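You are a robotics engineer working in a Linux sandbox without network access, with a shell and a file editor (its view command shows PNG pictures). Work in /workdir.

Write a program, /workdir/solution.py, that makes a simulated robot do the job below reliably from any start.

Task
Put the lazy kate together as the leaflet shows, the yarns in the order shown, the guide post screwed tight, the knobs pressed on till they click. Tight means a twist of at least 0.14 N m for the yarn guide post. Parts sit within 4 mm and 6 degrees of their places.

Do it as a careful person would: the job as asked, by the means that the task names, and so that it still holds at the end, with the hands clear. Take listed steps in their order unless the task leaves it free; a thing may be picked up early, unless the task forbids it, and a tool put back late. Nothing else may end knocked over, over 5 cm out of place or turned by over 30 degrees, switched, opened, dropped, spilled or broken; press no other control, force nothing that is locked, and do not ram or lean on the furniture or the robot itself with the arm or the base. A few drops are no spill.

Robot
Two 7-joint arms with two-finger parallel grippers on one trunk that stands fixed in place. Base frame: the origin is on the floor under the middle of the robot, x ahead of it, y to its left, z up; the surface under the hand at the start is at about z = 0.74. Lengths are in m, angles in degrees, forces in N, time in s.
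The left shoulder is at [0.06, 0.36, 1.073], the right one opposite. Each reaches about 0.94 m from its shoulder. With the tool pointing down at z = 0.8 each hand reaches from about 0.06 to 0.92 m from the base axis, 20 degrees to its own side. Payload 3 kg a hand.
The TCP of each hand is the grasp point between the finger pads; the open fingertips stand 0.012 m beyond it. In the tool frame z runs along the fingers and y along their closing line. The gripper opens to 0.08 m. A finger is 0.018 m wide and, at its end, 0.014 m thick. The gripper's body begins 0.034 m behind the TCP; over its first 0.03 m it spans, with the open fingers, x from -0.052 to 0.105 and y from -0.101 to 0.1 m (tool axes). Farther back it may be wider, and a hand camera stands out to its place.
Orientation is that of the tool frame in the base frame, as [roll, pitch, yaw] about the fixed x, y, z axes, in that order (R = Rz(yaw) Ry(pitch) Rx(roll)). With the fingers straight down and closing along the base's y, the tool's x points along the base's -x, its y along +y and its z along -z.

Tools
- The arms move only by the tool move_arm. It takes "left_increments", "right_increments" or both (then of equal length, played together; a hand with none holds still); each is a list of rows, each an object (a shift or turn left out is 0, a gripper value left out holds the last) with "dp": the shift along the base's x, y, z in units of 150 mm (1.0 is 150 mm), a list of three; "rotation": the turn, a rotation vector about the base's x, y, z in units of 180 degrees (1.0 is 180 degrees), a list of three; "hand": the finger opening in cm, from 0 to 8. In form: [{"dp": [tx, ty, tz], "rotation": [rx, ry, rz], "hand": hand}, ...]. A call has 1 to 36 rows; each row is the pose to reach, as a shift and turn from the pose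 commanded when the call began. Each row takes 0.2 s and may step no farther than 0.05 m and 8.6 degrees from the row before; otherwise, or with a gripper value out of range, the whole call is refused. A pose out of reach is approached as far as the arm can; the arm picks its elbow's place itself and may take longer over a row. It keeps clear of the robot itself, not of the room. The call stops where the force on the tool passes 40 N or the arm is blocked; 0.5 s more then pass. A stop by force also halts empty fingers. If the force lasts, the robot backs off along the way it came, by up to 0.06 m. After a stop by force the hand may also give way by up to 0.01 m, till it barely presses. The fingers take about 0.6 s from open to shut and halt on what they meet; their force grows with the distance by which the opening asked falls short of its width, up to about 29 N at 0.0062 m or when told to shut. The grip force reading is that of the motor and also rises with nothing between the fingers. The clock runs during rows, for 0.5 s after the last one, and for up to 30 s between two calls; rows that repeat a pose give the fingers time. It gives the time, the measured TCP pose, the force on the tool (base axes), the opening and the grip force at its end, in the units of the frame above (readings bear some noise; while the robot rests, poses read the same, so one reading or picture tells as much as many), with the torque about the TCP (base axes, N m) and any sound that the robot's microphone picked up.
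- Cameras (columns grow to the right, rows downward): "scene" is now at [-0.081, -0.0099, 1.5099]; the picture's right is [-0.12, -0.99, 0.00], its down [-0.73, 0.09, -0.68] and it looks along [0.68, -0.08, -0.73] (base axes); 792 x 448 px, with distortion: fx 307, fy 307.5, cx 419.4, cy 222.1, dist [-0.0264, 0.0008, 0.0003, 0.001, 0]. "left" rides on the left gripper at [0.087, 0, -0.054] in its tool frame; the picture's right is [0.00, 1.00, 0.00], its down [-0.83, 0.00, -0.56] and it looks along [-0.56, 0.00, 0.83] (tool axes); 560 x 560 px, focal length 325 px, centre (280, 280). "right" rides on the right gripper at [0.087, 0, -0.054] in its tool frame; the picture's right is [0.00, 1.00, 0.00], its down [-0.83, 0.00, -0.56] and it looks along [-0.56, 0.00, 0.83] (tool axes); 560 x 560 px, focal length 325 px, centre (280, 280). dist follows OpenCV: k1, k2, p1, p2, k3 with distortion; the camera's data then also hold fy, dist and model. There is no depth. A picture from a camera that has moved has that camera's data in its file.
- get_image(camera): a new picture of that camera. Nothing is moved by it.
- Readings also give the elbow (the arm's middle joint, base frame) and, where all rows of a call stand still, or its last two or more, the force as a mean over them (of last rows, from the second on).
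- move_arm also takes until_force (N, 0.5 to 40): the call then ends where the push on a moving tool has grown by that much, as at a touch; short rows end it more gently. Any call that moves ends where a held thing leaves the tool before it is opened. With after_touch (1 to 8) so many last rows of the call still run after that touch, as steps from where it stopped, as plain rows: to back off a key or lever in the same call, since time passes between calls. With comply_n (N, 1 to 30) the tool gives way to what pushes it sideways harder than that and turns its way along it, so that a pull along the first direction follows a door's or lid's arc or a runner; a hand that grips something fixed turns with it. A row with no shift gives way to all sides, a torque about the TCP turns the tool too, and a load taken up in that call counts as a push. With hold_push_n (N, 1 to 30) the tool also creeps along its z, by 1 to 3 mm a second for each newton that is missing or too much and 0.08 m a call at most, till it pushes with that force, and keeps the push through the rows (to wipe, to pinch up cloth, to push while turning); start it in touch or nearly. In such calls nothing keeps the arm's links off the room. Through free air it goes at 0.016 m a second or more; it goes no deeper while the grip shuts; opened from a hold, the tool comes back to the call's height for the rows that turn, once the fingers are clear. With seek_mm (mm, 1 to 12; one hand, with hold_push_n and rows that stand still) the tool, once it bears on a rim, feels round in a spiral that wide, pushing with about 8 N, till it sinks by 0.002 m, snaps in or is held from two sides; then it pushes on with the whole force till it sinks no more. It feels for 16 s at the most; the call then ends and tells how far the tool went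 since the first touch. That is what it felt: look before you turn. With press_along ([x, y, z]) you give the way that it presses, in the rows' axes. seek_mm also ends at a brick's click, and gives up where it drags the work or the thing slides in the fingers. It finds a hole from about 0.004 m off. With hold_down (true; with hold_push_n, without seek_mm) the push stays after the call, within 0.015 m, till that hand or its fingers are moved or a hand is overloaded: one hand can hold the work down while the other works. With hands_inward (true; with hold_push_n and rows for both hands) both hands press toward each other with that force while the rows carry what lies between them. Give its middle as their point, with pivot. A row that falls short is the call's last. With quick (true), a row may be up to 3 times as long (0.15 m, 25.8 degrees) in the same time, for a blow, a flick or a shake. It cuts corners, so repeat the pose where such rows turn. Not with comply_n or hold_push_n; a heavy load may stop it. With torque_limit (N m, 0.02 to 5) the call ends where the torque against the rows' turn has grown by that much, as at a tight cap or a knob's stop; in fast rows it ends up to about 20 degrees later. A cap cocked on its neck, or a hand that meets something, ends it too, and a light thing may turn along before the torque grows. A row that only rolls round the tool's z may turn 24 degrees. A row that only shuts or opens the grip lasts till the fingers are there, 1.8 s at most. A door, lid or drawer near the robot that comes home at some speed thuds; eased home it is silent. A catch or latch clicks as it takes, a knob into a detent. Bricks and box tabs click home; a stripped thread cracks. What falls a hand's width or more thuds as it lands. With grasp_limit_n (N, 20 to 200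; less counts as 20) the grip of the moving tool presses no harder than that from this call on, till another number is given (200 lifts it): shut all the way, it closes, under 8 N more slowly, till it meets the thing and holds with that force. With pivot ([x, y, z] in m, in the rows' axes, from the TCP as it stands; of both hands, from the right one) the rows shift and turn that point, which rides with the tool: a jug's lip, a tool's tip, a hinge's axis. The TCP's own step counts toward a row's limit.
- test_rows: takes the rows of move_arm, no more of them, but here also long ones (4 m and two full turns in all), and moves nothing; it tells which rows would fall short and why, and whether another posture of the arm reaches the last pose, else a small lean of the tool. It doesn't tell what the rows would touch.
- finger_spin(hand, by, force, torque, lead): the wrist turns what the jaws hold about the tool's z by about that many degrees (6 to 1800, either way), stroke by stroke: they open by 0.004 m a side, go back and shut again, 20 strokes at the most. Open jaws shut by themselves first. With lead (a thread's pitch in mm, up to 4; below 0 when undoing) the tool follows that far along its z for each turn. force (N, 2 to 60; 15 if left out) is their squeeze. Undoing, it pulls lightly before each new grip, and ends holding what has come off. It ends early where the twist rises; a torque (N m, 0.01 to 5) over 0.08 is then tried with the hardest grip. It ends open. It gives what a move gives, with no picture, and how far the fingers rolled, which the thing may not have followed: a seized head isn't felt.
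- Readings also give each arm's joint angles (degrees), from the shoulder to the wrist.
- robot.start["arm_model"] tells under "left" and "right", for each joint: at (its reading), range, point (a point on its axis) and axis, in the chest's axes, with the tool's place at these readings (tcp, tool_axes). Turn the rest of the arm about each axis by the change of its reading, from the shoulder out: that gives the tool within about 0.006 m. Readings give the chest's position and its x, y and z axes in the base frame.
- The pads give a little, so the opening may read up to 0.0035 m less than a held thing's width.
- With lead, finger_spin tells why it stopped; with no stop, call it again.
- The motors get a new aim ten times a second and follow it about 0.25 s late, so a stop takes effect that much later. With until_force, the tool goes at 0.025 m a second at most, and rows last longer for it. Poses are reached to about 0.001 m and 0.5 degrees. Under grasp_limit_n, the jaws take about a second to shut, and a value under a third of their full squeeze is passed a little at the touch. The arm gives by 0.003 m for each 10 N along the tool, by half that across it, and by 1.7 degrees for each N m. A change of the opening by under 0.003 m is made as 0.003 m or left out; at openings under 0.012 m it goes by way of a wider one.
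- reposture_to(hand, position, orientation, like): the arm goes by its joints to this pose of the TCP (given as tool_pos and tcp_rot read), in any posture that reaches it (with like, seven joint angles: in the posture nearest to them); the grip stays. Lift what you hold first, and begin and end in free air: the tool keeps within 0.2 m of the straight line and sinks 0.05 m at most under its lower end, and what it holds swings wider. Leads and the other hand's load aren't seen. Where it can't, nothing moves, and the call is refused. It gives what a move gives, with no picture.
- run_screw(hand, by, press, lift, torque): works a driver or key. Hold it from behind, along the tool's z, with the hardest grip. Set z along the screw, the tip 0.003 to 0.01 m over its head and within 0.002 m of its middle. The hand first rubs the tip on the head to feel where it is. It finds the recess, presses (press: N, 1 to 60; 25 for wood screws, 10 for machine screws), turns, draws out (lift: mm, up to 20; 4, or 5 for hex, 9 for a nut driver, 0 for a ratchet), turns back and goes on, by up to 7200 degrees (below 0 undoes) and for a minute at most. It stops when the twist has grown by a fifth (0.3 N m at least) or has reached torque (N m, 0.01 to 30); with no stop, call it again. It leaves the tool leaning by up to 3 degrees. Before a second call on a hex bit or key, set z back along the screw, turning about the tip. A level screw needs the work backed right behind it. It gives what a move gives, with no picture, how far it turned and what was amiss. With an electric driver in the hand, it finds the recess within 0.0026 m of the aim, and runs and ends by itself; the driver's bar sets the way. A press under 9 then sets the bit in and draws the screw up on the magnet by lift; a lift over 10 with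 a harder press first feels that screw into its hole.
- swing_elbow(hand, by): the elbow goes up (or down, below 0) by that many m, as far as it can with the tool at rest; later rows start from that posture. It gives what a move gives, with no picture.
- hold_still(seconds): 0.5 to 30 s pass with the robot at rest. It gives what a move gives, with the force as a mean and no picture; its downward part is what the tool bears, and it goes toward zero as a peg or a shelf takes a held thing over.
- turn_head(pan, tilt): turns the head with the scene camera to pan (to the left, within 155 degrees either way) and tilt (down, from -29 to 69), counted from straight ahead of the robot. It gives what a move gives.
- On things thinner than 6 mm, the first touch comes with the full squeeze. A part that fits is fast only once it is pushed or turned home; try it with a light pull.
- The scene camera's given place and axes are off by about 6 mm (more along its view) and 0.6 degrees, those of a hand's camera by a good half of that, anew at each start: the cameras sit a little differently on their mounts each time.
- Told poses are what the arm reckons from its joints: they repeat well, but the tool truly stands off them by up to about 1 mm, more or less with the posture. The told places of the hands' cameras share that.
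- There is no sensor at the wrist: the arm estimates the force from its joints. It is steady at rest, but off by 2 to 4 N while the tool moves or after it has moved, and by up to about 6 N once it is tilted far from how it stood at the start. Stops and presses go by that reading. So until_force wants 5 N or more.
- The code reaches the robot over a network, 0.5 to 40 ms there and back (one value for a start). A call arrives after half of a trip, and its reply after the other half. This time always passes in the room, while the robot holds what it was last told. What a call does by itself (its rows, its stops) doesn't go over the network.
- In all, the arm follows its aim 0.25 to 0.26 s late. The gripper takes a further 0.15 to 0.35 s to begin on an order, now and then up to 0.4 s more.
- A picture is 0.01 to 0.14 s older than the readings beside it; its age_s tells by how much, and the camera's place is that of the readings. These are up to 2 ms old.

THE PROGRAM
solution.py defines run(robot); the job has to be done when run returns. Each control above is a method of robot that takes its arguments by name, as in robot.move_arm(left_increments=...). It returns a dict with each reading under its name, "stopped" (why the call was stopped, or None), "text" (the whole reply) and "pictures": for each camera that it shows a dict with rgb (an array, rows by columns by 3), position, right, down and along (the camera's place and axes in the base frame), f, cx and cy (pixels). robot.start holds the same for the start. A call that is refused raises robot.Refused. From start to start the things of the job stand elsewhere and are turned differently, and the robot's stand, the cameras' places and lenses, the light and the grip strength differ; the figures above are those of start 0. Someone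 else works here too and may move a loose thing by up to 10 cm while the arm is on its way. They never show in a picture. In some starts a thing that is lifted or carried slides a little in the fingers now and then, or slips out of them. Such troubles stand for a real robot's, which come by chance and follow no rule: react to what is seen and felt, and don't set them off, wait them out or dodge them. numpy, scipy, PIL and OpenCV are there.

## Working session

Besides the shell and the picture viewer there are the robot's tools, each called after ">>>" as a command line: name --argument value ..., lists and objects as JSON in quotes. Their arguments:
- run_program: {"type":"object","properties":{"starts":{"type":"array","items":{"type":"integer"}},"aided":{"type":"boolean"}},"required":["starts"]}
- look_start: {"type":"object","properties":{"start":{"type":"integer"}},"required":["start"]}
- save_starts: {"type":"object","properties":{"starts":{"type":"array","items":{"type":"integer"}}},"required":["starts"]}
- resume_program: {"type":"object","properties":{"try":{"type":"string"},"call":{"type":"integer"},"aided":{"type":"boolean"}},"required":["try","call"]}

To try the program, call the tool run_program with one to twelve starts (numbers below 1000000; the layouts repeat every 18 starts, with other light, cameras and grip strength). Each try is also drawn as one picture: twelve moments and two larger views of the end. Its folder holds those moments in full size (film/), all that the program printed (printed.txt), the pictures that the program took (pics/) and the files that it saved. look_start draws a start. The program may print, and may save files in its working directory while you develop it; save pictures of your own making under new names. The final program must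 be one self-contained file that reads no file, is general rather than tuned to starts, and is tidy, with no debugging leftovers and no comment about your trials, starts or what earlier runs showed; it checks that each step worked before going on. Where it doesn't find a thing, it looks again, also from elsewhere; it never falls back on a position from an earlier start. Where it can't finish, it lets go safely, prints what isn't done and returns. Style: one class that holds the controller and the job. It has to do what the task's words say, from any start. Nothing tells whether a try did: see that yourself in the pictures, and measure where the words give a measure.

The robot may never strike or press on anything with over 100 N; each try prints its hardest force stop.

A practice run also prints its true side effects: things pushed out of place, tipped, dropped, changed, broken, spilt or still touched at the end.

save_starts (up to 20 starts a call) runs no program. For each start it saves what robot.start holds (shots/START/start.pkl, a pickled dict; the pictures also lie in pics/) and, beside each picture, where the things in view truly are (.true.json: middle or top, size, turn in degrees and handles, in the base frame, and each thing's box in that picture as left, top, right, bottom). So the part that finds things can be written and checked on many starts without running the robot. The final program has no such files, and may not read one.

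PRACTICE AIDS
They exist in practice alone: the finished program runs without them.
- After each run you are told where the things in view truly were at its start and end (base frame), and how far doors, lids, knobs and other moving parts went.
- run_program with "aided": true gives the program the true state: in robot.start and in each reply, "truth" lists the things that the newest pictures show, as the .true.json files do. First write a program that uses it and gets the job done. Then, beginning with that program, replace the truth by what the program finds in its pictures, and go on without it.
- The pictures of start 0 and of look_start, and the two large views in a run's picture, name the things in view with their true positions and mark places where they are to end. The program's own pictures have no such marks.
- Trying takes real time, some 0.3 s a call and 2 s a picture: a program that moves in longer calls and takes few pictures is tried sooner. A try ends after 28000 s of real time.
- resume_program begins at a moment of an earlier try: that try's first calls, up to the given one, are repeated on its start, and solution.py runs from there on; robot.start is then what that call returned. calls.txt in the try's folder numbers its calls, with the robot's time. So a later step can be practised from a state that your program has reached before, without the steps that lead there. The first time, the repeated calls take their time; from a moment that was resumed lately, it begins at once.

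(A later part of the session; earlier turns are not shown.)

```bash
cd /workdir; sed -n 180,230p runs/026_start1009/calls.txt | cut -c1-260; cat runs/026_start1009/printed.txt
```

```text
180 234.2 s move_arm
181 299.8 s finger_spin
182 345.4 s finger_spin
183 346.1 s move_arm
184 348.1 s move_arm
185 348.2 s test_rows
186 349.1 s move_arm
187 349.1 s get_image
188 349.3 s test_rows
189 352.8 s move_arm
190 352.9 s get_image
191 353.1 s test_rows
192 357.7 s move_arm
193 359.7 s move_arm
194 359.8 s test_rows
195 363.9 s move_arm
196 364.0 s test_rows
197 365.0 s move_arm
198 365.1 s test_rows
199 366.1 s move_arm
200 366.2 s test_rows
201 367.2 s move_arm
202 367.3 s test_rows
203 368.2 s move_arm
204 368.4 s test_rows
205 369.3 s move_arm
206 369.4 s test_rows
207 370.4 s move_arm
208 370.5 s test_rows
209 371.5 s move_arm
210 371.6 s test_rows
211 372.5 s move_arm
212 372.7 s test_rows
213 373.6 s move_arm
214 373.8 s test_rows
215 374.7 s move_arm
216 374.8 s test_rows
217 375.8 s move_arm
218 375.8 s test_rows
219 380.4 s move_arm
The guide post is in its place.
Setback: the left arm didn't get there: None
Setback: the left arm didn't get there: stopped in row 2 (left hand): the force on the tool passed its limit at 46 N (the readings are from after the stop); the commanded pose is now the measured one
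Setback: the left arm didn't get there: None
Setback: the left arm didn't get there: stopped in row 2 (left hand): the force on the tool passed its limit at 45 N (the readings are from after the stop); the commanded pose is now the measured one
Setback: the left arm didn't get there: None
Setback: the left arm didn't get there: stopped in row 2 (left hand): the force on the tool passed its limit at 45 N (the readings are from after the stop); the commanded pose is now the measured one
Setback: the left arm didn't get there: None
Setback: the left arm didn't get there: stopped in row 2 (left hand): the force on the tool passed its limit at 46 N (the readings are from after the stop); the commanded pose is now the measured one
Setback: the left arm didn't get there: None
Setback: the left arm didn't get there: stopped in row 2 (left hand): the force on the tool passed its limit at 45 N (the readings are from after the stop); the commanded pose is now the measured one
Setback: the left arm didn't get there: None
Setback: the left arm didn't get there: stopped in row 2 (left hand): the force on the tool passed its limit at 46 N (the readings are from after the stop); the commanded pose is now the measured one
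Giving up: too many setbacks
Not done: right spindle, middle spindle, left spindle, right cork pad, middle cork pad, left cork pad, right bobbin, middle bobbin, left bobbin, right knob, middle knob, left knob
```

```bash
cd /workdir; cat > solution.py <<'EOF'
import numpy as np
from PIL import Image
def run(robot):
    print(robot.start["text"])
    r = robot.hold_still(seconds=0.5)
    print(r["text"])
    for c in ("scene","left"):
        p = robot.get_image(camera=c)["pictures"][c]
        Image.fromarray(p["rgb"]).save(f"probe_{c}.png")
    print(robot.start.get("arm_model"))
EOF
ls runs/026_start1009/pics | tail; cat runs/026_start1009/pics/$(ls runs/026_start1009/pics | grep json | tail -1)
```

```text
194_right.json
194_right.png
204_right.json
204_right.png
208_right.json
208_right.png
220_right.json
220_right.png
223_right.json
223_right.png
{"position": [0.6518, -0.0349, 0.9368], "right": [-0.1966, -0.9804, -0.0057], "down": [-0.849, 0.1673, 0.5011], "along": [-0.4903, 0.1034, -0.8653], "f": 324.8, "cx": 280.0, "cy": 280.0, "age_s": 0.02}
```

>>> resume_program --try "026_start1009" --call 195

```text
start 1009: the program ran to its end; ended at 365 s after 3 calls; force stops 0; side effects: kate spindle0 is still touched; picture: runs/027_start1009/film.png
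truly, at the start (base frame, m): steel spindle middle [0.735, 0.195, 0.814], turned -90.0 degrees; cork brake pad middle [0.487, 0.149, 0.751], turned 168.0 degrees; red yarn bobbin middle [0.734, -0.26, 0.788], turned 135.0 degrees; steel spindle middle [0.735, 0.25, 0.814], turned -90.0 degrees; cork brake pad middle [0.795, 0.251, 0.752], turned 45.0 degrees; white yarn bobbin middle [0.753, -0.402, 0.788], turned -14.0 degrees; steel spindle middle [0.735, 0.305, 0.814], turned -90.0 degrees; cork brake pad middle [0.485, 0.227, 0.751], turned -137.0 degrees; blue yarn bobbin middle [0.5, -0.26, 0.788], turned -155.0 degrees; end knob middle [0.745, 0.345, 0.759], turned 60.0 degrees; end knob middle [0.519, 0.391, 0.755], turned 98.0 degrees; end knob middle [0.546, 0.186, 0.759], turned -160.0 degrees; yarn guide post middle [0.589, -0.403, 0.761], turned 120.0 degrees; kate base middle [0.625, -0.02, 0.77], turned -90.0 degrees; grey work board middle [0.645, -0.02, 0.757], turned -90.0 degrees
truly, at the end (base frame, m): steel spindle middle [0.737, 0.194, 0.814], turned -90.0 degrees; cork brake pad middle [0.486, 0.149, 0.751], turned 168.0 degrees; red yarn bobbin middle [0.734, -0.26, 0.788], turned 135.0 degrees; steel spindle middle [0.735, 0.25, 0.814], turned -90.0 degrees; cork brake pad middle [0.795, 0.251, 0.752], turned 45.0 degrees; white yarn bobbin middle [0.753, -0.402, 0.788], turned -14.0 degrees; steel spindle middle [0.735, 0.305, 0.814], turned -90.0 degrees; cork brake pad middle [0.485, 0.227, 0.751], turned -137.0 degrees; blue yarn bobbin middle [0.5, -0.26, 0.788], turned -155.0 degrees; end knob middle [0.745, 0.345, 0.759], turned 60.0 degrees; end knob middle [0.519, 0.392, 0.755], turned 98.0 degrees; end knob middle [0.546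, 0.186, 0.759], turned -160.0 degrees; yarn guide post middle [0.577, -0.02, 0.816], turned -89.0 degrees; grey work board middle [0.645, -0.02, 0.757], turned -90.0 degrees; lazy kate leaflet middle [0.917, -0.022, 0.873], turned -89.0 degrees; kate base middle [0.625, -0.02, 0.77], turned -90.0 degrees
low a turn about the tool's z of: [220.0, -150.0]
chest position: [-0.0004, -0.0002, 1.0731]
chest axes: [[1.0, 0.0, 0.0006], [0.0, 1.0, 0.0002], [-0.0006, -0.0002, 1.0]]
head pan, tilt: [-1.2, 47.6]
clock: 364.9
left_tool_pos: [0.7508, 0.2441, 0.8885]
left_tcp_rot: [-178.2, -2.8, 155.9]
left_ft_force: [-1.0, 0.6, 21.4]
left_mean force: [-0.92, 0.57, 21.38]
left_ft_torque: [-1.16, 0.25, -0.09]
left_finger_gap: 0.0799
left_gripper_force: 0.0
left_joint angles: [7.1, 40.1, 2.7, 86.3, -0.8, 56.7, -14.3]
left_elbow: [0.3238, 0.323, 1.261]
right_tool_pos: [0.3998, -0.4603, 1.0506]
right_tcp_rot: [179.8, 0.0, -179.7]
right_ft_force: [-2.4, -0.5, -0.9]
right_mean force: [-2.33, -0.45, -0.93]
right_ft_torque: [-0.02, -0.07, -0.03]
right_finger_gap: 0.0797
right_gripper_force: 0.1
right_joint angles: [-22.7, -33.6, 6.0, 154.0, 4.0, 59.6, -20.0]
right_elbow: [-0.0349, -0.3109, 1.3821]
chest position: [-0.0007, -0.0, 1.0731]
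chest axes: [[1.0, 0.0, 0.0006], [0.0, 1.0, 0.0002], [-0.0006, -0.0002, 1.0]]
head pan, tilt: [-1.2, 47.6]
{'left': {'at': [2.72, -2.42, -0.32, 119.98, -0.02, 62.48, 2.38], 'range': [[-164.0, 164.0], [-99.0, 99.0], [-164.0, 164.0], [6.0, 174.0], [-164.0, 164.0], [-33.0, 179.0], [-209.0, 119.0]], 'point': [[0.06, 0.36, 0.0], [0.06, 0.36, 0.0], [0.0467, 0.3606, 0.3157], [0.129, 0.3572, 0.3192], [0.5073, 0.3413, 0.2147], [0.5073, 0.3413, 0.2147], [0.5951, 0.3376, 0.1077]], 'axis': [[0.0, 0.0, -1.0], [0.0475, 0.9989, 0.0], [0.0422, -0.002, -0.9991], [0.0419, 0.9991, -0.0002], [-0.8858, 0.0373, 0.4626], [0.042, 0.9991, 0.0], [0.0006, 0.0, 1.0]], 'slides': [False, False, False, False, False, False, False], 'tcp': [0.5951, 0.3376, 0.0077], 'tool_axes': [[-1.0, 0.0005, 0.0006], [0.0005, 1.0, 0.0], [-0.0006, 0.0, -1.0]]}, 'right': {'at': [21.19, -5.55, 5.39, 129.18, 0.51, 56.32, 26.33], 'range': [[-164.0, 164.0], [-99.0, 99.0], [-164.0, 164.0], [6.0, 174.0], [-164.0, 164.0], [-33.0, 179.0], [-209.0, 119.0]], 'point': [[0.06, -0.36, 0.0], [0.06, -0.36, 0.0], [0.0315, -0.371, 0.3145], [0.1049, -0.3343, 0.3225], [0.4324, -0.1721, 0.1784], [0.4324, -0.1721, 0.1784], [0.5114, -0.1333, 0.0714]], 'axis': [[0.0, 0.0, 1.0], [-0.3614, 0.9324, 0.0], [-0.0902, -0.035, 0.9953], [-0.4469, 0.8945, -0.0091], [0.7469, 0.3676, -0.5541], [-0.4425, 0.8968, -0.0016], [0.0012, -0.0012, -1.0]], 'slides': [False, False, False, False, False, False, False], 'tcp': [0.5115, -0.1335, -0.0286], 'tool_axes': [[-1.0, 0.0011, -0.0012], [0.0011, 1.0, -0.0012], [0.0012, -0.0012, -1.0]]}}
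```

```bash
cd /workdir; ls runs/027_start1009; cat runs/027_start1009/printed.txt | head -40 | cut -c1-300; ls runs/026_start1009/pics | grep png | tr '\n' ' '; cat dev/lib.py; cat dev/debug.py; cat dev/build.sh
```

```text
calls.txt
film
film.png
pics
printed.txt
probe_left.png
probe_scene.png
solution.py
clock: 363.9
left_tool_pos: [0.7507, 0.2441, 0.8886]
left_tcp_rot: [-178.3, -2.8, 155.9]
left_ft_force: [-0.7, 0.7, 21.6]
left_ft_torque: [-1.16, 0.27, -0.08]
left_finger_gap: 0.0799
left_gripper_force: 0.1
left_joint angles: [7.2, 40.1, 2.7, 86.4, -1.0, 56.8, -14.2]
left_elbow: [0.324, 0.323, 1.262]
right_tool_pos: [0.3998, -0.4603, 1.0506]
right_tcp_rot: [179.8, 0.0, -179.7]
right_ft_force: [-2.3, -0.5, -0.9]
right_ft_torque: [-0.03, -0.06, -0.04]
right_finger_gap: 0.0797
right_gripper_force: 0.1
right_joint angles: [-22.7, -33.6, 6.0, 154.0, 4.0, 59.6, -20.0]
right_elbow: [-0.0349, -0.3109, 1.3821]
left joints allow a turn about the tool's z of: [220.0, -150.0]
chest position: [-0.0004, -0.0002, 1.0731]
chest axes: [[1.0, 0.0, 0.0006], [0.0, 1.0, 0.0002], [-0.0006, -0.0002, 1.0]]
head pan, tilt: [-1.2, 47.6]
clock: 364.9
left_tool_pos: [0.7508, 0.2441, 0.8885]
left_tcp_rot: [-178.2, -2.8, 155.9]
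left_ft_force: [-1.0, 0.6, 21.4]
left_mean force: [-0.92, 0.57, 21.38]
left_ft_torque: [-1.16, 0.25, -0.09]
left_finger_gap: 0.0799
left_gripper_force: 0.0
left_joint angles: [7.1, 40.1, 2.7, 86.3, -0.8, 56.7, -14.3]
left_elbow: [0.3238, 0.323, 1.261]
right_tool_pos: [0.3998, -0.4603, 1.0506]
right_tcp_rot: [179.8, 0.0, -179.7]
right_ft_force: [-2.4, -0.5, -0.9]
right_mean force: [-2.33, -0.45, -0.93]
right_ft_torque: [-0.02, -0.07, -0.03]
right_finger_gap: 0.0797
right_gripper_force: 0.1
right_joint angles: [-22.7, -33.6, 6.0, 154.0, 4.0, 59.6, -20.0]
right_elbow: [-0.0349, -0.3109, 1.3821]
000_left.png 000_right.png 000_scene.png 005_right.png 009_right.png 013_right.png 016_right.png 019_right.png 023_right.png 026_right.png 030_right.png 033_right.png 037_right.png 041_right.png 048_left.png 051_left.png 055_left.png 058_left.png 062_left.png 065_left.png 068_left.png 072_left.png 076_left.png 081_left.png 084_left.png 088_left.png 092_left.png 098_right.png 103_right.png 106_right.png 110_right.png 113_right.png 118_right.png 124_right.png 130_right.png 134_right.png 142_right.png 150_right.png 153_right.png 158_right.png 163_right.png 169_right.png 175_right.png 179_right.png 182_right.png 187_right.png 192_right.png 194_right.png 204_right.png 208_right.png 220_right.png 223_right.png import pickle,glob,sys,os,json
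src=''.join(open(f).read() for f in sorted(glob.glob('/workdir/src/*.py')))
exec(compile(src,'solution','exec'))
from PIL import Image
KINDS=dict(post=POST,spindle=SPINDLE,pad=PAD,bobbin=BOBBIN,knob=KNOB)
ST=[0,1,2,3,5,6,9,11,12,13,14,16]
def D(s): return f'/workdir/runs/010_start{s}/'
def ld(f): return pickle.load(open(f,'rb'))
def mounts(s): return ld(D(s)+'mount.pk')
def vw(f,mount):
    d=ld(f); v=make_view(d['pic'],mount); v.raw=d['pic']['rgb']; v.last=d['last']; return v
def draw(view,edges_of,ps,size=200,half=None,col=(0,255,0)):
    pts,_=edges_of(to_local(ps,view.camera.p)); pts=to_world(ps,pts); uv=project(view,pts)
    c=(uv.max(0)+uv.min(0))/2; half=half or (uv.max(0)-uv.min(0)).max()*0.65
    s=size/(2*half); M=np.array([[s,0,size/2-s*c[0]],[0,s,size/2-s*c[1]]])
    im=cv2.warpAffine(view.raw,M,(size,size),flags=cv2.INTER_CUBIC)
    for q,ok in zip(uv@M[:,:2].T+M[:,2],in_sight(view,pts)):
        if ok: cv2.circle(im,(int(round(q[0]*4)),int(round(q[1]*4))),2,col,-1,cv2.LINE_8,2)
    return im
def txt(im,t,y=12): cv2.putText(im,t,(2,y),0,0.38,(255,255,255),1,cv2.LINE_AA); return im
def sheet(ims,cols,out='/workdir/dev/o.png'):
    h=max(i.shape[0] for i in ims); w=max(i.shape[1] for i in ims)
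    M=np.zeros((-(-len(ims)//cols)*h,cols*w,3),np.uint8)
    for i,a in enumerate(ims): M[i//cols*h:i//cols*h+a.shape[0],i%cols*w:i%cols*w+a.shape[1]]=a
    Image.fromarray(M).save(out)
def vwm(f,M):
    d=ld(f); h=d.get('hand') or ('left' if '_left' in f else 'right'); v=vw(f,M[h]); l=v.last
    v.tool=pose(l[h+'_tool_pos'],Rotation.from_euler('xyz',l[h+'_tcp_rot'],degrees=True).as_matrix())
    for c in box_corners(hand_boxes(l[h+'_finger_gap'])[:5]): mask_out(v,to_world(v.tool,c))
    return v
NAME={'steel':'spindle','cork':'pad','end':'knob','yarn':'post','red':'bobbin','blue':'bobbin','white':'bobbin'}
def truth_pose(t,b):
    c=np.array(t['centre']); k=NAME[t['name'].split()[0]]; tl=np.radians(t['tilt'])
    if k=='post': a=t['yaw']-90
    elif t['tilt']==90: a=t.get('ax',0)
    else:
        d=c[:2]-b[:2]-[0.02,0]; a=(0 if d[0]>0 else 180) if abs(d[0])-0.155>abs(d[1])-0.4 else (90 if d[1]>0 else -90)
    ax=np.array([np.sin(tl)*np.cos(np.radians(a)),np.sin(tl)*np.sin(np.radians(a)),np.cos(tl)])
    return k,pose(c-(ax*0.010 if k=="post" else 0),turn_onto(UP,ax))
def near_sets(s):
    al=ld(D(s)+'all.pkl'); b=np.array([t for t in al if 'base' in t['name']][0]['centre']); M=mounts(s)
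    for h,sg in(('right',-1),('left',1)):
        parts=[t for t in al if not any(w in t['name'] for w in('base','board','leaflet')) and (t['centre'][1]-b[1]>0.03)==(sg>0)]
        for i,t in enumerate(parts):
            f=D(s)+f"near_{h}_{t['name'].split()[0]}_{i}_"
            if os.path.exists(f+'a.pkl'): yield (t,)+truth_pose(t,b)+([f+'a.pkl',f+'b.pkl'],M)
def scene(s):
    al=ld(D(s)+'all.pkl'); b=np.array([t for t in al if 'base' in t['name']][0]['centre'])
    base=pose([b[0],b[1],.7775]); board=pose([b[0]+.02,b[1],.748])
    slabs=[(board,BOARD_HALF),(base,BASE_HALF),(pose(to_world(board,RACK_SLOTS[1])),RACK_HALF)]
    parts=[truth_pose(t,b)+(t,) for t in al if not any(w in t['name'] for w in('base','board','leaflet'))]
    M=mounts(s); W={}
    for h in ('left','right'):
        v=vwm(D(s)+f'sur_{h}_1.pkl',M); g=level_grid(board.p,BOARD_HALF,.748,.005).reshape(-1,3); g=g[in_sight(v,g)&(floor_under(slabs,g)<.75)]
        W[h]=np.median(tone_at(v,g),0)
    def V(n):
        v=vwm(n if '/' in n else D(s)+n+'.pkl',M); v.white=W['left' if '_left' in n else 'right']; return v
    return Record(base=base,board=board,slabs=slabs,parts=parts,V=V,al=al,b=b)
def pk(f):
    d=ld(f); pic=dict(d['pic']); pic['rgb']=cv2.imdecode(pic['rgb'],1); v=make_view(pic,d['mount']); v.raw=pic['rgb']
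    v.tool=pose(*d['tool']); v.d=d
    if d['white'] is not None: v.white=d['white']
    for c in box_corners(hand_boxes(d['gap'])[:5]): mask_out(v,to_world(v.tool,c))
    return v
SH={s.name:s for s in KINDS.values()}
def unpk(p): return p and placed(SH[p['shape']],pose(p['p'],p['R']),p['yarn'])
def pkscene(d):
    P=lambda x:x and pose(*x)
    return make_scene(P(d['base']),P(d['board']),P(d['leaflet']),[unpk(p) for p in d['parts']])


# ======== dev only
import pickle, time, traceback
def _r(v,n=1): return np.round(np.asarray(v,float),n).tolist()
TN={'guide post':'guide post','spindle':'spindle','cork pad':'cork','bobbin':'bobbin','knob':'knob'}
def install(A,save=True):
    A.n=0; A.truth=[]; A.known={}; A.inhand=''; A.clock=0; A.t0=time.time()
    def log(*a): print(f'[{A.clock:.0f}|{A.n}]',*a)
    A.log=log
    def err(shape,p,R=None):
        c=[t for t in A.truth if TN[shape.name] in t['name']]
        if not c: return ''
        t=min(c,key=lambda t:np.linalg.norm(np.array(t['centre'])-p)); q=p+(R[:,2]*0.010 if shape is POST and R is not None else 0)
        return f"err{_r((q-t['centre'])*1000)} T{t['tilt']}"
    def ds(p): return f"{p.shape.name} {_r(p.p,4)} ax{_r(p.R[:,2],2)} s{getattr(p,'score',0):.2f}/{getattr(p,'colour',0):.2f} y{p.yarn} {err(p.shape,p.p,p.R)}"
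    def wrap(name,after=None,before=None):
        f=getattr(A,name)
        def g(*a,**k):
            if before: before(*a,**k)
            r=f(*a,**k)
            if after: after(r,*a,**k)
            return r
        setattr(A,name,g)
    def wrapg(name,after):
        f=globals()[name]; f=getattr(f,'orig',f)
        def g(*a,**k):
            r=f(*a,**k); after(r,*a,**k); return r
        g.orig=f; globals()[name]=g
    def rd(reply):
        A.clock=reply.get('clock',A.clock)
        if reply.get('truth') and reply.get('pictures'):
            t=reply['truth']; A.truth=t.get('things',t) if isinstance(t,dict) else t
            H=A.holder()
            for x in A.truth:
                c=np.array(x['centre'])
                if H and TN[H.held.shape.name] in x['name'] and np.linalg.norm(c-H.tool.p)<.055 and np.linalg.norm(c-compose(H.tool,H.held).p)<.04:
                    A.inhand=f"TRUE{_r(to_local(H.tool,c)*1000)} T{x['tilt']}"; continue
                K=A.known.setdefault(x['name'],[])
                if not any(np.linalg.norm(c-k)<.003 for k in K):
                    if len(K)>=(3 if any(w in x['name'] for w in('spindle','cork','knob')) else 1) and not (A.base and any(np.linalg.norm(c-to_world(A.base,s.middle))<.017 and TN[s.shape.name] in x['name'] for s in A.filled())):
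                        log('  TRUTH moved',x['name'],x['centre'],'T',x['tilt'],'yaw',x['yaw'])
                    K.append(c)
        if reply.get('pictures'): A.pic=reply['pictures']
        ex=[l[:170] for l in reply['text'].split('\n') if l.startswith(('heard','stopped')) or 'seek' in l or 'rolled' in l or 'sank' in l]
        if ex or reply.get('stopped'):
            h=[h for h in A.hands if not h.parked][0]
            log('   !',[e[:110] for e in ex] or str(reply.get('stopped'))[:150],_r(h.tool.p,4),'F',_r(h.force),'gap',h.gap)
    wrap('take_readings',lambda r,reply:rd(reply))
    def sv(v,hand):
        A.n+=1; v.n=A.n
        if save:
            pic=dict(A.pic[hand.name]); pic['rgb']=cv2.imencode('.jpg',np.ascontiguousarray(pic['rgb']),[1,97,cv2.IMWRITE_JPEG_SAMPLING_FACTOR,cv2.IMWRITE_JPEG_SAMPLING_FACTOR_444])[1]
            pk=lambda p:p and dict(shape=p.shape.name,p=p.p,R=p.R,yarn=p.yarn)
            pr=lambda p:p and (p.p,p.R)
            pickle.dump(dict(pic=pic,mount=hand.mount,white=hand.white,tool=pr(hand.tool),gap=hand.gap,hand=hand.name,held=pk(hand.held),truth=A.truth,base=pr(A.base),board=pr(A.board),leaflet=pr(A.leaflet),parts=[pk(p) for p in A.scene().parts] if A.base else [],yarns=A.yarns),open(f'v{A.n:03d}.pk','wb'))
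    wrap('look',sv)
    wrap('find_base',lambda r,h:log('base',_r(A.base.p,4),f'{heading(A.base.R[:,0]):.1f} s{A.base.score:.2f}'))
    wrapg('calibrate',lambda r,v,*a:log('cal',len(v),_r(r[0]*1000),_r(r[1].p,4),f'rms {r[2]:.2f}'))
    wrap('find_board',lambda r,h:log('board',_r(A.board.p,4),_r(heading(A.board.R[:,0]))))
    wrap('read_leaflet',lambda r,h:log('leaflet',_r(A.leaflet.p,3),_r(A.yarns,2)))
    wrapg('spot_parts',lambda r,*a:[log('  spot',ds(p)) for p in r])
    wrapg('refit_part',lambda r,p,v,*a:log('  refit',len(v),ds(r[0]),f'lead {r[1]:.2f}'))
    wrap('inspect',lambda r,h,p:r.shape is BOBBIN and log('  yarn',r.yarn))
    def fh(r,held,views):
        w=compose(views[-1].tool,r); d=turn_between(held,r)
        log('  held',f's{r.score:.2f}',_r(r.p*1000),'d',_r((r.p-held.p)*1000),f'slant {slant_of(r):.1f} (was {slant_of(held):.1f}) roll {np.degrees(r.R[1,2]):.1f}',err(r.shape,w.p,w.R),A.inhand)
    wrapg('fit_held',fh)
    wrapg('fit_tip',lambda r,v,b,s:log('  tip',_r((r[0]-to_world(b,s.mouth))*1000),f's{r[1]:.2f}'))
    def ff(r,v,e,s,g):
        if g<0.002: log('  base',_r((r.p-s.p)*1000),f'{heading(r.R[:,0]):.2f} s{r.score:.2f} n{r.count}')
    wrapg('fit_flat',ff)
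    def lw(r,h,w,step,f): log('  lower: left',_r((h.tool.p-w[-1].p)*1000),'F',_r(h.force),'att',_r(angles_of(h,h.tool),0),h.name,f'el{elbow_lean(h):.0f}')
    wrap('lower',lw)
    wrap('reachable',lambda r,h,w:r or log('  unreachable',h.name,[(_r(x.p,3),_r(angles_of(h,x),0)) for x in w[-2:]]))
    wrap('pick_up',lambda r,h,p,s:log('PICKED',p.shape.name,h.name,'gap',h.gap))
    wrap('set_down',lambda r,h,p:log('SET DOWN',ds(A.loose[-1])))
    wrap('press',lambda r,h,m:log('  pressed',A.fastened,_r(h.tool.p,4),_r(h.force)))
    wrap('examine',lambda r,h,s:log('  exam',r and (ds(r),_r((to_local(A.base,r.p)-s.middle)*1000))))
    wrap('tighten',lambda r,h,p:log('  tightened',A.fastened))
    def cl(r,c,**k):
        if c=='swing_elbow':
            h=[h for h in A.hands if h.name==k['hand']][0]; log('  elbow',h.name,f'{A.lean:.0f}->{elbow_lean(h):.0f}',_r(h.elbow,2),r[h.name+'_joint angles'],r['stopped'])
    def clb(c,**k):
        if c=='swing_elbow': A.lean=elbow_lean([h for h in A.hands if h.name==k['hand']][0])
    wrap('call',cl,clb)
    wrap('secure',lambda r,s:s.shape is POST and log('  post truth',[(t['centre'],t['yaw']) for t in A.truth if 'post' in t['name']]))
    wrap('lose_part',None,lambda h:log('LOST',h.held.shape.name,_r(h.tool.p,3),'gap',h.gap))
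    wrapg('fit_eyelet',lambda r,p,v:None)
def chaos(A,plan,seed):
    rng=np.random.default_rng(seed); go=A.go; st=dict(armed=False)
    pu=A.pick_up
    def pick(h,p,s):
        pu(h,p,s); st['armed']=plan.get(p.shape.name,0)>0 and (s.name,) not in st
        if st['armed']: st[(s.name,)]=1
    def g(hand,wps,step,gap=None):
        if hand.held and st['armed'] and step==CARRY_STEP:
            st['armed']=False; plan[hand.held.shape.name]-=1
            path=path_through(hand,wps,step); path=path[:max(1,int(len(path)*rng.uniform(.15,1)))]
            for i in range(0,len(path),20): A.play(hand,rows_for(hand,path[i:i+20]))
            A.log('CHAOS drop',hand.held.shape.name,_r(hand.tool.p,3))
            A.grip(hand,hand.held.shape.width+.008); A.robot.hold_still(seconds=1)
            if hand.held.shape is SPINDLE and rng.random()<.8: A.play(hand,rows_for(hand,[shifted(hand.tool,UP*.025*k) for k in(1,2)]))
            A.grip(hand,0)
        go(hand,wps,step,gap)
    A.go=g; A.pick_up=pick
CHAOS={}; UPTO=13
def run(robot):
    A=KateAssembler(robot); install(A); del SEATS[UPTO:]
    if CHAOS: chaos(A,dict(CHAOS),int(abs(robot.start['right_tool_pos'][0])*1e4))
    lines=[]; pr=print; last=['']
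    def p2(*a,**k):
        s=' '.join(map(str,a)); pr(*a,**k)
        if s.startswith(('Setback','Giving','Not done','The lazy','The hands')) and s!=last[0]: lines.append(f'{A.clock:.0f}:'+s[:70].replace('Setback: ','')); last[0]=s
    globals()['print']=p2
    try: A.assemble()
    except Exception: traceback.print_exc(file=__import__('sys').stdout); lines.append(traceback.format_exc()[-300:])
    globals()['print']=pr
    print(' '*2600); print('; '.join(lines)[-900:])
    print('clock',A.clock,'pics',A.n,'real',round(time.time()-A.t0))
#!/bin/sh
cd /workdir; if [ "$1" = final ]; then cat src/*.py > solution.py; else cat src/*.py dev/debug.py $1 > solution.py; fi; python3 -c "import ast;ast.parse(open('solution.py').read())"; wc -l solution.py
```

View /workdir/runs/027_start1009/probe_left.png

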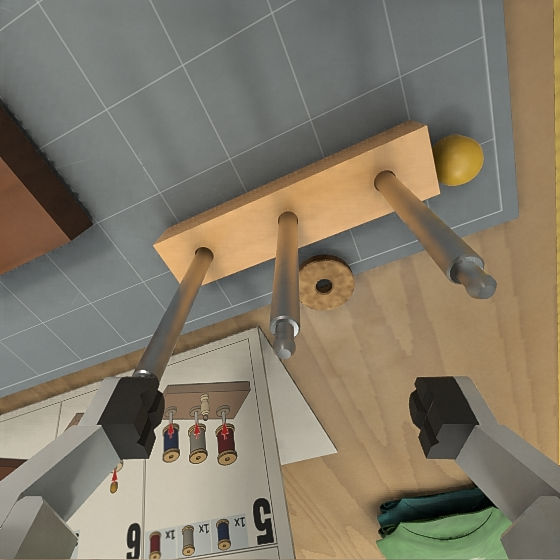

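```bash
cd /workdir; cat src/d_find.py
```

```text
# ---------------------------------------------------------------------------- finding things
def edge_maps(view):
    """Edge strength by direction, widened by a pixel; what is hidden counts as undecided."""
    if view.maps is None:
        pixels = np.dstack(np.meshgrid(*map(np.arange, view.free.shape[::-1])))
        view.maps = [cv2.dilate(edge_strength(view, pixels, np.float32([np.cos(a), np.sin(a)])),
                                np.ones((3, 3))) for a in np.arange(8) * np.pi / 8]
    return np.pad(np.where(view.free > 0, view.maps, 0.25), ((0, 0), (1, 1), (1, 1)),
                  constant_values=0.25)


def match(view, maps, points, tangents, places):
    """The mean edge strength of a model that is shifted to each of several nearby places."""
    normals = image_edges(view, places.mean(axis=0) + points, tangents)[1]
    direction = np.round(np.arctan2(normals[:, 1], normals[:, 0]) * 8 / np.pi).astype(int) % 8
    local = np.float32(to_local(view.camera, places))[:, None] + np.float32(points @ view.camera.R)
    scale = view.f / np.maximum(local[..., 2], 1e-4)
    u, v = (np.clip(local[..., i] * scale + (view.centre[i] + 1.5), 0, maps.shape[2 - i] - 1)
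            for i in (0, 1))
    return maps[direction, v.astype(int), u.astype(int)].mean(axis=1)


def search_grid(view, middle, half):
    """A level grid about a point that is fine enough for this picture, and its tiles."""
    cell = 2.3 * np.linalg.norm(view.camera.p - middle) / view.f
    grid = level_grid(middle, half, middle[2], cell)
    corners = product(range(0, grid.shape[0], 50), range(0, grid.shape[1], 50))
    return grid, cell, [np.s_[i:i + 50, j:j + 50] for i, j in corners]


def find_flat(view, edges, guess, half, yaws):
    """The pose of a flat model, shifted and turned from a guess, that suits the picture."""
    maps, (grid, _, tiles) = edge_maps(view), search_grid(view, guess.p, half)
    best = (-1.0, None)
    for yaw, rise, tile in product(yaws, (-5 * MM, 0.0, 5 * MM), tiles):
        axes, places = turn("z", yaw) @ guess.R, grid[tile].reshape(-1, 3) + rise * UP
        scores = match(view, maps, *(e @ axes.T for e in edges(15 * MM)), places)
        if scores.max() > best[0]:
            best = (scores.max(), pose(places[scores.argmax()], axes))
    return fit_flat([view], edges, best[1], 5 * MM)


def fit_flat(views, edges, start, give):
    slack = (np.eye(3), [give, give, give, 0.05, 0.05, 2.0])
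    return fit_edges(lambda eye, model=edges(4 * MM): model, start, views, slack)


def fit_bush(views, middle):
    slack = (np.eye(3), [2 * MM, 2 * MM, 0.2 * MM, 0.01, 0.01, 0.01])
    return fit_edges(lambda eye: circle(BUSH_RADIUS, 0.0, 48), pose(middle), views, slack,
                     (2.0, 1.5, 1.5))


def tone_at(view, points):
    """The colour at these points as log red/green and log green/blue, against the grey board."""
    logs = np.log(sample(view.rgb, project(view, points)) + 1.0)
    return logs[..., :2] - logs[..., 1:] - view.white


def likeness(view, shape, points):
    """From 0 to 1, how well the colours at these points suit a kind of part."""
    miss = (tone_at(view, points) - shape.tone) / [0.07, 0.04 + 0.16 * shape.tone[1]]
    return np.exp(-0.5 * (miss ** 2).sum(axis=-1))


def seen_skin(part, rings, view):
    points = to_world(part, facing(part.shape, rings, to_local(part, view.camera.p)))
    return points[in_sight(view, points)]


def read_yarns(view, leaflet):
    """The colours of the yarns in the leaflet's picture of the finished kate, or None."""
    patch = level_grid((0, 0), (4 * MM, 3 * MM), 0.0, MM).reshape(-1, 3)
    points = to_world(leaflet, LEAFLET_YARNS[:, None] + patch)
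    tones = np.median(tone_at(view, points), axis=1)
    distinct = min(np.linalg.norm(a - b) for a, b in combinations(tones, 2)) > 0.25
    return tones if distinct and in_sight(view, points).all() else None


def yarn_of(bobbin, views, yarns):
    """Which of the leaflet's yarns is on a bobbin; None if too little of it shows."""
    rings = [(24.4, h) for h in range(14, 66, 6)]
    tones = np.vstack([tone_at(view, seen_skin(bobbin, rings, view)) for view in views])
    if len(tones) < 8:
        return None
    return int(np.linalg.norm(yarns - np.median(tones, axis=0), axis=1).argmin())


def in_hole(scene, points):
    offsets = np.asarray(points)[..., None, :2] - scene.holes[:, :2]
    return np.linalg.norm(offsets, axis=-1).min(axis=-1) < 12 * MM


def scan(view, scene, shape, middle, half, most):
    """The poses at rest around a point in which a kind of part suits the picture best."""
    maps, (grid, cell, tiles) = edge_maps(view), search_grid(view, middle, half)
    grid[..., 2] = floor_under(scene.slabs, grid)
    if shape is SPINDLE:
        grid[..., 2] -= BUSH_DEPTH * in_hole(scene, grid)
    scores = np.zeros((len(shape.rests),) + grid.shape[:2])
    for tile, (axis, score) in product(tiles, zip(shape.rests, scores)):
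        axes, lift = turn_onto(UP, axis), drop_of(shape, axis)
        places = grid[tile] + lift * UP
        eye = (view.camera.p - places.mean(axis=(0, 1))) @ axes
        weight = in_sight(view, places).astype(float)
        if weight.any() and shape.skin:
            skin = facing(shape, shape.skin, eye) @ axes.T
            skin = skin[::len(skin) // 8 + 1]
            colours = likeness(view, shape, places[:, :, None] + skin)
            weight *= colours.sum(axis=2) / max(len(skin), 1)
        worth = weight > 0.25
        if worth.any():
            points, tangents = (e @ axes.T for e in outline(shape, eye, 4 * MM))
            keep = points[:, 2] > -lift - MM
            score[tile][worth] = (match(view, maps, points[keep], tangents[keep], places[worth])
                                  * weight[worth] ** 0.3)
    spots = peaks(scores.max(axis=0), 0.3, int(20 * MM / cell) | 1, most)
    axes = [shape.rests[scores[:, i, j].argmax()] for i, j in spots]
    return [pose(grid[spot] + drop_of(shape, axis) * UP, turn_onto(UP, axis))
            for spot, axis in zip(spots, axes)]


def fit_part(shape, start, views, slack, **options):
    """Fit a part's outline, and judge the colour within it."""
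    fit = fit_edges(lambda eye: outline(shape, eye), start, views, slack, **options)
    part = placed(shape, fit, score=fit.score, colour=1.0)
    if shape.skin:
        colours = np.concatenate([likeness(view, shape, seen_skin(part, shape.skin, view))
                                  for view in views])
        part.colour = colours.sum() / max(len(colours), 1)
    return part


def fit_eyelet(post, views):
    """The post's axes, turned about its own axis so that x lies in the plane of the eyelet."""
    slack = (post.R, [0.2 * MM, 0.2 * MM, 0.5 * MM, 0.2, 0.2, 10.0])
    fits = [fit_edges(eyelet_outline, pose(post.p, post.R @ turn("z", spin)), views, slack,
                      (4.0, 2.0, 1.5)) for spin in range(0, 180, 10)]
    x = max(fits, key=lambda fit: fit.score).R[:, 0]
    return post.R @ turn("z", heading(x @ post.R))


def on_leaflet(view, leaflet, point):
    """Whether a point would be hidden by the leaflet, so that what shows there is only printed."""
    eye, spot = to_local(leaflet, [view.camera.p, point])
    crossing = eye + (spot - eye) * eye[2] / (eye[2] - spot[2])
    return spot[2] < 0 < eye[2] and (np.abs(crossing[:2]) < LEAFLET_HALF).all()


def floor_for(shape, guess, scene):
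    """The height under which a part's edges are hidden: an upright spindle stands in a hole."""
    sunk = shape is SPINDLE and guess.R[2, 2] > 0.9
    return floor_under(scene.slabs, guess.p) + MM if sunk else 0.0


def share_in_sight(view, part):
    points = outline(part.shape, to_local(part, view.camera.p), 4 * MM)[0]
    return in_sight(view, to_world(part, points)).mean()


def spot_parts(view, scene, shape, middle, half, allowance):
    """The parts of a kind that one picture shows around a point, besides the known ones."""
    found = list(lying_spindles(view, scene, middle, half, allowance)) if shape is SPINDLE else []
    slack = (np.eye(3), [4 * MM, 4 * MM, 3 * MM, 8.0, 8.0, 8.0])
    for guess in scan(view, scene, shape, middle, half, 8):
        part = fit_part(shape, guess, [view], slack, reaches=(3.0, 2.0, 1.5),
                        floor=floor_for(shape, guess, scene))
        if (part.score > shape.sure - allowance and part.colour > 0.5 - allowance
                and share_in_sight(view, part) > 0.45
                and not on_leaflet(view, scene.leaflet, part.p)
                and (shape is not SPINDLE or may_stand(view, scene, part, middle))):
            found.append(part)
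            mask_out(view, surface(part), 3)
    return [part for i, part in enumerate(found) if not any(
        np.linalg.norm(part.p - other.p) < shape.radius + 15 * MM
        for other in scene.parts + found[:i] if other.shape is shape)]


def is_gone(view, scene, part):
    """Whether a picture has a clear sight of a known part's place, and doesn't show it there."""
    eye = view.camera.p
    ray = part.p + np.outer(np.arange(10, 150, 5) * MM, unit(eye - part.p))
    view = hiding(view, [other for other in scene.parts
                         if np.linalg.norm(other.p - eye) < np.linalg.norm(part.p - eye)])
    if (part.shape is SPINDLE or np.linalg.norm(part.p - eye) > 0.55
            or (ray[:, 2] < floor_under(scene.slabs, ray) + 8 * MM).any()
            or share_in_sight(view, part) < 0.7):
        return False
    slack = (np.eye(3), [4 * MM, 4 * MM, 3 * MM, 8.0, 8.0, 8.0])
    fit = fit_part(part.shape, part, [view], slack, reaches=(5.0, 3.0, 2.0, 1.5))
    return fit.score * np.sqrt(fit.colour) < 0.13


def may_stand(view, scene, spindle, middle):
    """Any two lines, or a hole seen from above, look like an upright spindle.

    So it has to show from the side, and to stand in a hole or where it is being looked for.
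    """
    return (angle_between(spindle.R[:, 2], view.camera.p - spindle.p) > 15
            and (in_hole(scene, spindle.p) or np.linalg.norm((spindle.p - middle)[:2]) < 60 * MM))


def lying_spindles(view, scene, middle, half, allowance):
    """The spindles that lie around a point, each with the pixels of its ends.

    They show as bright streaks without colour. One end is taken to be on a floor, and the other
    one as level with it as suits the streak's length.
    """
    white = cv2.GaussianBlur(view.rgb.min(axis=2), (0, 0), 1.0)
    size = int(12 * MM * view.f / np.linalg.norm(view.camera.p - middle)) | 1
    ground = cv2.morphologyEx(white, cv2.MORPH_OPEN, np.ones((size, size)))
    bright = (ground < (0.72 + allowance) * white) & (view.free > 0)
    _, labels, boxes, _ = cv2.connectedComponentsWithStats(bright.astype(np.uint8))
    levels = TABLE_Z + SPINDLE.radius + np.array([0, 8, 22, 37, 48, 60]) * MM
    for label in np.flatnonzero(boxes[1:, 2:4].max(axis=1) > 3 * size) + 1:
        pixels = np.argwhere(labels == label)[:, ::-1]
        axes = np.linalg.svd(pixels - pixels.mean(axis=0), full_matrices=False)[2]
        along, across = axes @ (pixels - pixels.mean(axis=0)).T
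        tips = pixels.mean(axis=0) + np.outer([along.min(), along.max()], axes[0])
        spindles = []
        for heights in product(levels, levels) if across.std() < size / 4 else ():
            ends = on_level(view, tips, np.c_[list(heights)])
            line, place = ends[1] - ends[0], ends.mean(axis=0)
            length = np.linalg.norm(line) / SPINDLE.length
            gap = (ends[:, 2] - floor_under(scene.slabs, ends)).min() - SPINDLE.radius
            if (abs(gap) < 5 * MM and 0.65 - allowance < length < 1.15
                    and (np.abs(place - middle)[:2] < half).all()
                    and not on_leaflet(view, scene.leaflet, place)):
                spindles.append(placed(SPINDLE, pose(place, turn_onto(UP, line)), score=0.5,
                                       tips=tips, doubt=abs(length - 1) + 5 * abs(line[2])))
        if spindles:
            yield min(spindles, key=lambda spindle: spindle.doubt)


def bore_is_up(knob, views):
    """Whether a knob's top has a dark spot in its middle; its outline is alike either way up."""
    def brightness(view, radii):
        points = knob.p + np.vstack([circle(r * MM, KNOB.length / 2, 12)[0] for r in radii])
        return sample(view.rgb, project(view, points)).sum(axis=1)

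    return any(np.percentile(brightness(view, (0.5, 2, 3.5)), 25)
               < 0.7 * np.median(brightness(view, (7, 8))) for view in views)


def shoulder_lead(spindle, views):
    """How much more a spindle shows a step across it near its top than near its foot."""
    def step(view, end):
        grid = level_grid((0, 0), (3.5 * MM, 3.5 * MM), 0.0, MM).reshape(-1, 3)
        points = to_world(spindle, grid + UP * end * np.arange(47, 57)[:, None, None] * MM)
        across = np.cross(spindle.R[:, 2], unit(view.camera.p - spindle.p))
        return edge_strength(view, *image_edges(view, points, across)).mean(axis=1).max()

    return np.median([step(view, 1) - step(view, -1) for view in views])


def settled(part, views, scene):
    """A part fitted anew, standing or lying level on what is under it."""
    shape, axis = part.shape, at_rest(part.R[:, 2])
    height = floor_under(scene.slabs, part.p) + drop_of(shape, axis)
    slack = (np.eye(3), [4 * MM, 4 * MM, 0.3 * MM, 0.3, 0.3, 12.0])
    fit = fit_part(shape, pose([*part.p[:2], height], turn_onto(UP, axis)), views, slack)
    fit.merit = fit.score
    return fit


def refit_lying_spindle(part, views, scene):
    """A lying spindle's pose in close pictures, and how clearly they show which end is its top.

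    It mirrors what it lies on, so its streak tells more than its outline does.
    """
    def frame_of(x):
        return pose(part.p + x[:3] * MM, turn_onto(UP, part.R @ [x[3], x[4], 100.0]))

    def misses(x):
        frame, errors = frame_of(x), [0.05 * x]
        for view, tips in streaks:
            a, b = project(view, to_world(frame, np.outer([-0.5, 0.5], SPINDLE.length * UP)))
            along = unit(b - a)
            errors += [(tips - a) @ [along[1], -along[0]], 0.2 * (tips - (a + b) / 2).mean(axis=0)]
        return np.concatenate(errors)

    streaks = [(view, found.tips) for view in views
               for found in lying_spindles(view, scene, part.p, (60 * MM, 60 * MM), 0.0)
               if abs(found.R[:, 2] @ part.R[:, 2]) > 0.8]
    guess = frame_of(least_squares(misses, np.zeros(5), loss="soft_l1").x)
    slack = (guess.R, [1.5 * MM, 1.5 * MM, 5 * MM, 1.5, 1.5, 1.0])
    fits = [fit_part(SPINDLE, compose(guess, pose(slide * MM * UP, turn("x", flip))), views, slack)
            for slide, flip in product((-8, -4, 0, 4, 8), (0, 180))]
    best = max(fits, key=lambda fit: fit.score)
    level = settled(best, views, scene)
    if np.linalg.norm(level.p - best.p) < 3 * MM and abs(best.R[2, 2]) < 0.05:
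        best = level
    lead = shoulder_lead(best, views)
    best.R = best.R @ turn("x", 180 * (lead < 0))
    best.score += 0.1 if streaks else -0.1
    return best, abs(lead) * (len(streaks) > 1)


def guesses_for(part, view, scene):
    """Poses in which a part may truly lie that was seen from afar."""
    shape = part.shape
    guesses = [part] + scan(view, scene, shape, part.p, (25 * MM, 25 * MM), 2)
    if shape is KNOB or (shape.reversible and part.R[2, 2] > 0.5):
        return guesses + [pose(part.p, turn_onto(UP, rest)) for rest in shape.rests
                          if shape is KNOB or rest[2] > 0.5]
    if shape is SPINDLE and in_hole(scene, part.p):
        foot = min(scene.holes, key=lambda hole: np.linalg.norm(hole - part.p)) - BUSH_DEPTH * UP
        return guesses + [pose(foot + lean * shape.length / 2, turn_onto(UP, lean))
                          for lean in leaning(2.5, 90) + leaning(5, 45)]
    return guesses + [pose(g.p, g.R @ turn("x", 180)) for g in guesses if g.R[2, 2] < 0.5]


def refit_part(part, views, scene):
    """The best pose of a part in close pictures, and by how much it beats quite other poses."""
    shape = part.shape
    if shape is SPINDLE and part.R[2, 2] < 0.9:
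        return refit_lying_spindle(part, views, scene)
    slack = (np.eye(3), [6 * MM, 6 * MM, 5 * MM, 12.0, 12.0, 12.0])
    fits = [fit_part(shape, guess, views, slack, reaches=(8.0, 5.0, 3.0, 2.0, 1.5, 1.5),
                     floor=floor_for(shape, guess, scene))
            for guess in guesses_for(part, views[0], scene)]
    if shape is KNOB:
        bore_up = bore_is_up(max(fits, key=lambda fit: fit.score), views)
        fits = [fit for fit in fits if (fit.R[2, 2] < -0.5) == bore_up] or fits
    for fit in fits:        # away from a rim, a part that doesn't rest level is less likely
        on_rim = np.linalg.norm(surface(fit)[:, None] - scene.rims, axis=2).min() < 6 * MM
        fit.merit = fit.score - (0.08 if on_rim else 0.18)
    if shape is not SPINDLE:
        fits += [settled(fit, views, scene) for fit in fits]
    best = max(fits, key=lambda fit: fit.merit)
    alike = (np.abs if shape.reversible else np.array)([fit.R[:, 2] @ best.R[:, 2] for fit in fits])
    if shape.reversible and best.R[2, 2] < 0:
        best.R = best.R @ turn("x", 180)
    return best, best.merit - max([-1.0] + [fit.merit for fit, a in zip(fits, alike) if a < 0.8])


def fit_held(held, views):
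    """The pose of a part in the fingers, in the tool's frame.

    A hand's camera can't judge well how far off the part is. So of the poses that suit the
    pictures, the one is taken that asks for the least change; a slide downward asks for little.
    """
    views = [Record(**{**vars(view), "camera": relative(view.tool, view.camera)}) for view in views]
    shape, pinch = held.shape, to_local(held, held.p * [0, 1, 0])
    axes = turn("y", -slant_of(held))
    swivels = () if shape is KNOB else (0, -8, 8, -18, 18)      # a knob looks alike either way

    def edges(eye):
        return moved(outline(shape, eye + pinch), -pinch)

    def fit(slide, swivel, give, swivel_give):
        start = pose(to_world(held, pinch + slide * MM * UP), turn("y", swivel) @ held.R)
        slack = (axes, [0.25 * MM * give, 0.8 * MM, 0.6 * MM * give, 1.5, swivel_give, 1.5])
        return fit_edges(edges, start, views, slack, (3.0 + give, 4.0, 2.5, 1.5, 1.5))

    def merit(fit):
        shift = (to_local(held, fit.p) - pinch) / MM
        return (fit.score - 0.02 * np.hypot(shift[0], shift[1])
                - 0.03 * max(shift[2], -0.2 * shift[2])
                - 0.02 * angle_between(fit.R[:, 2], held.R[:, 2]))

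    slides = (3, 0, -3, -6, -10, -14, -18, -22)
    fits = [fit(0, 0, 1, 0.4)] + [fit(slide, 0, 5, 0.4) for slide in slides]
    fits += [fit(slide, swivel, 5, 2.0) for slide, swivel in product(slides, swivels)]
    best = max(fits, key=merit)
    part = placed(shape, compose(best, pose(-pinch)), held.yarn, score=best.score)
    if shape is POST:
        part.R = fit_eyelet(part, views)
    return part


def fit_tip(views, base, seat):
    """The top of a seat's spindle, which may lean a little in its bush."""
    foot = pose(to_world(base, BUSHES[seat.index] - BUSH_DEPTH * UP))
    middle = UP * SPINDLE.length / 2
    floor = to_world(base, seat.middle)[2] - seat.shape.length / 2 - 5 * MM
    slack = (np.eye(3), [0.7 * MM, 0.7 * MM, 0.7 * MM, 1.5, 1.5, 0.01])

    def edges(eye):
        spindle = moved(outline(SPINDLE, eye - middle), middle)
        if seat.shape is not KNOB:
            return spindle
        bobbin = UP * (BUSH_DEPTH + PAD.length + BOBBIN.length / 2)
        return joined([spindle, moved(outline(BOBBIN, eye - bobbin), bobbin)])

    fits = [fit_edges(edges, pose(foot.p, turn_onto(UP, axis)), views, slack, prior=foot,
                      reaches=(3.0, 2.0, 1.5, 1.5), floor=floor - 8 * MM * (seat.shape is KNOB))
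            for axis in [UP] + leaning(1.3, 60)]
    best = max(fits, key=lambda fit: fit.score)
    return to_world(best, 2 * middle), best.score
```

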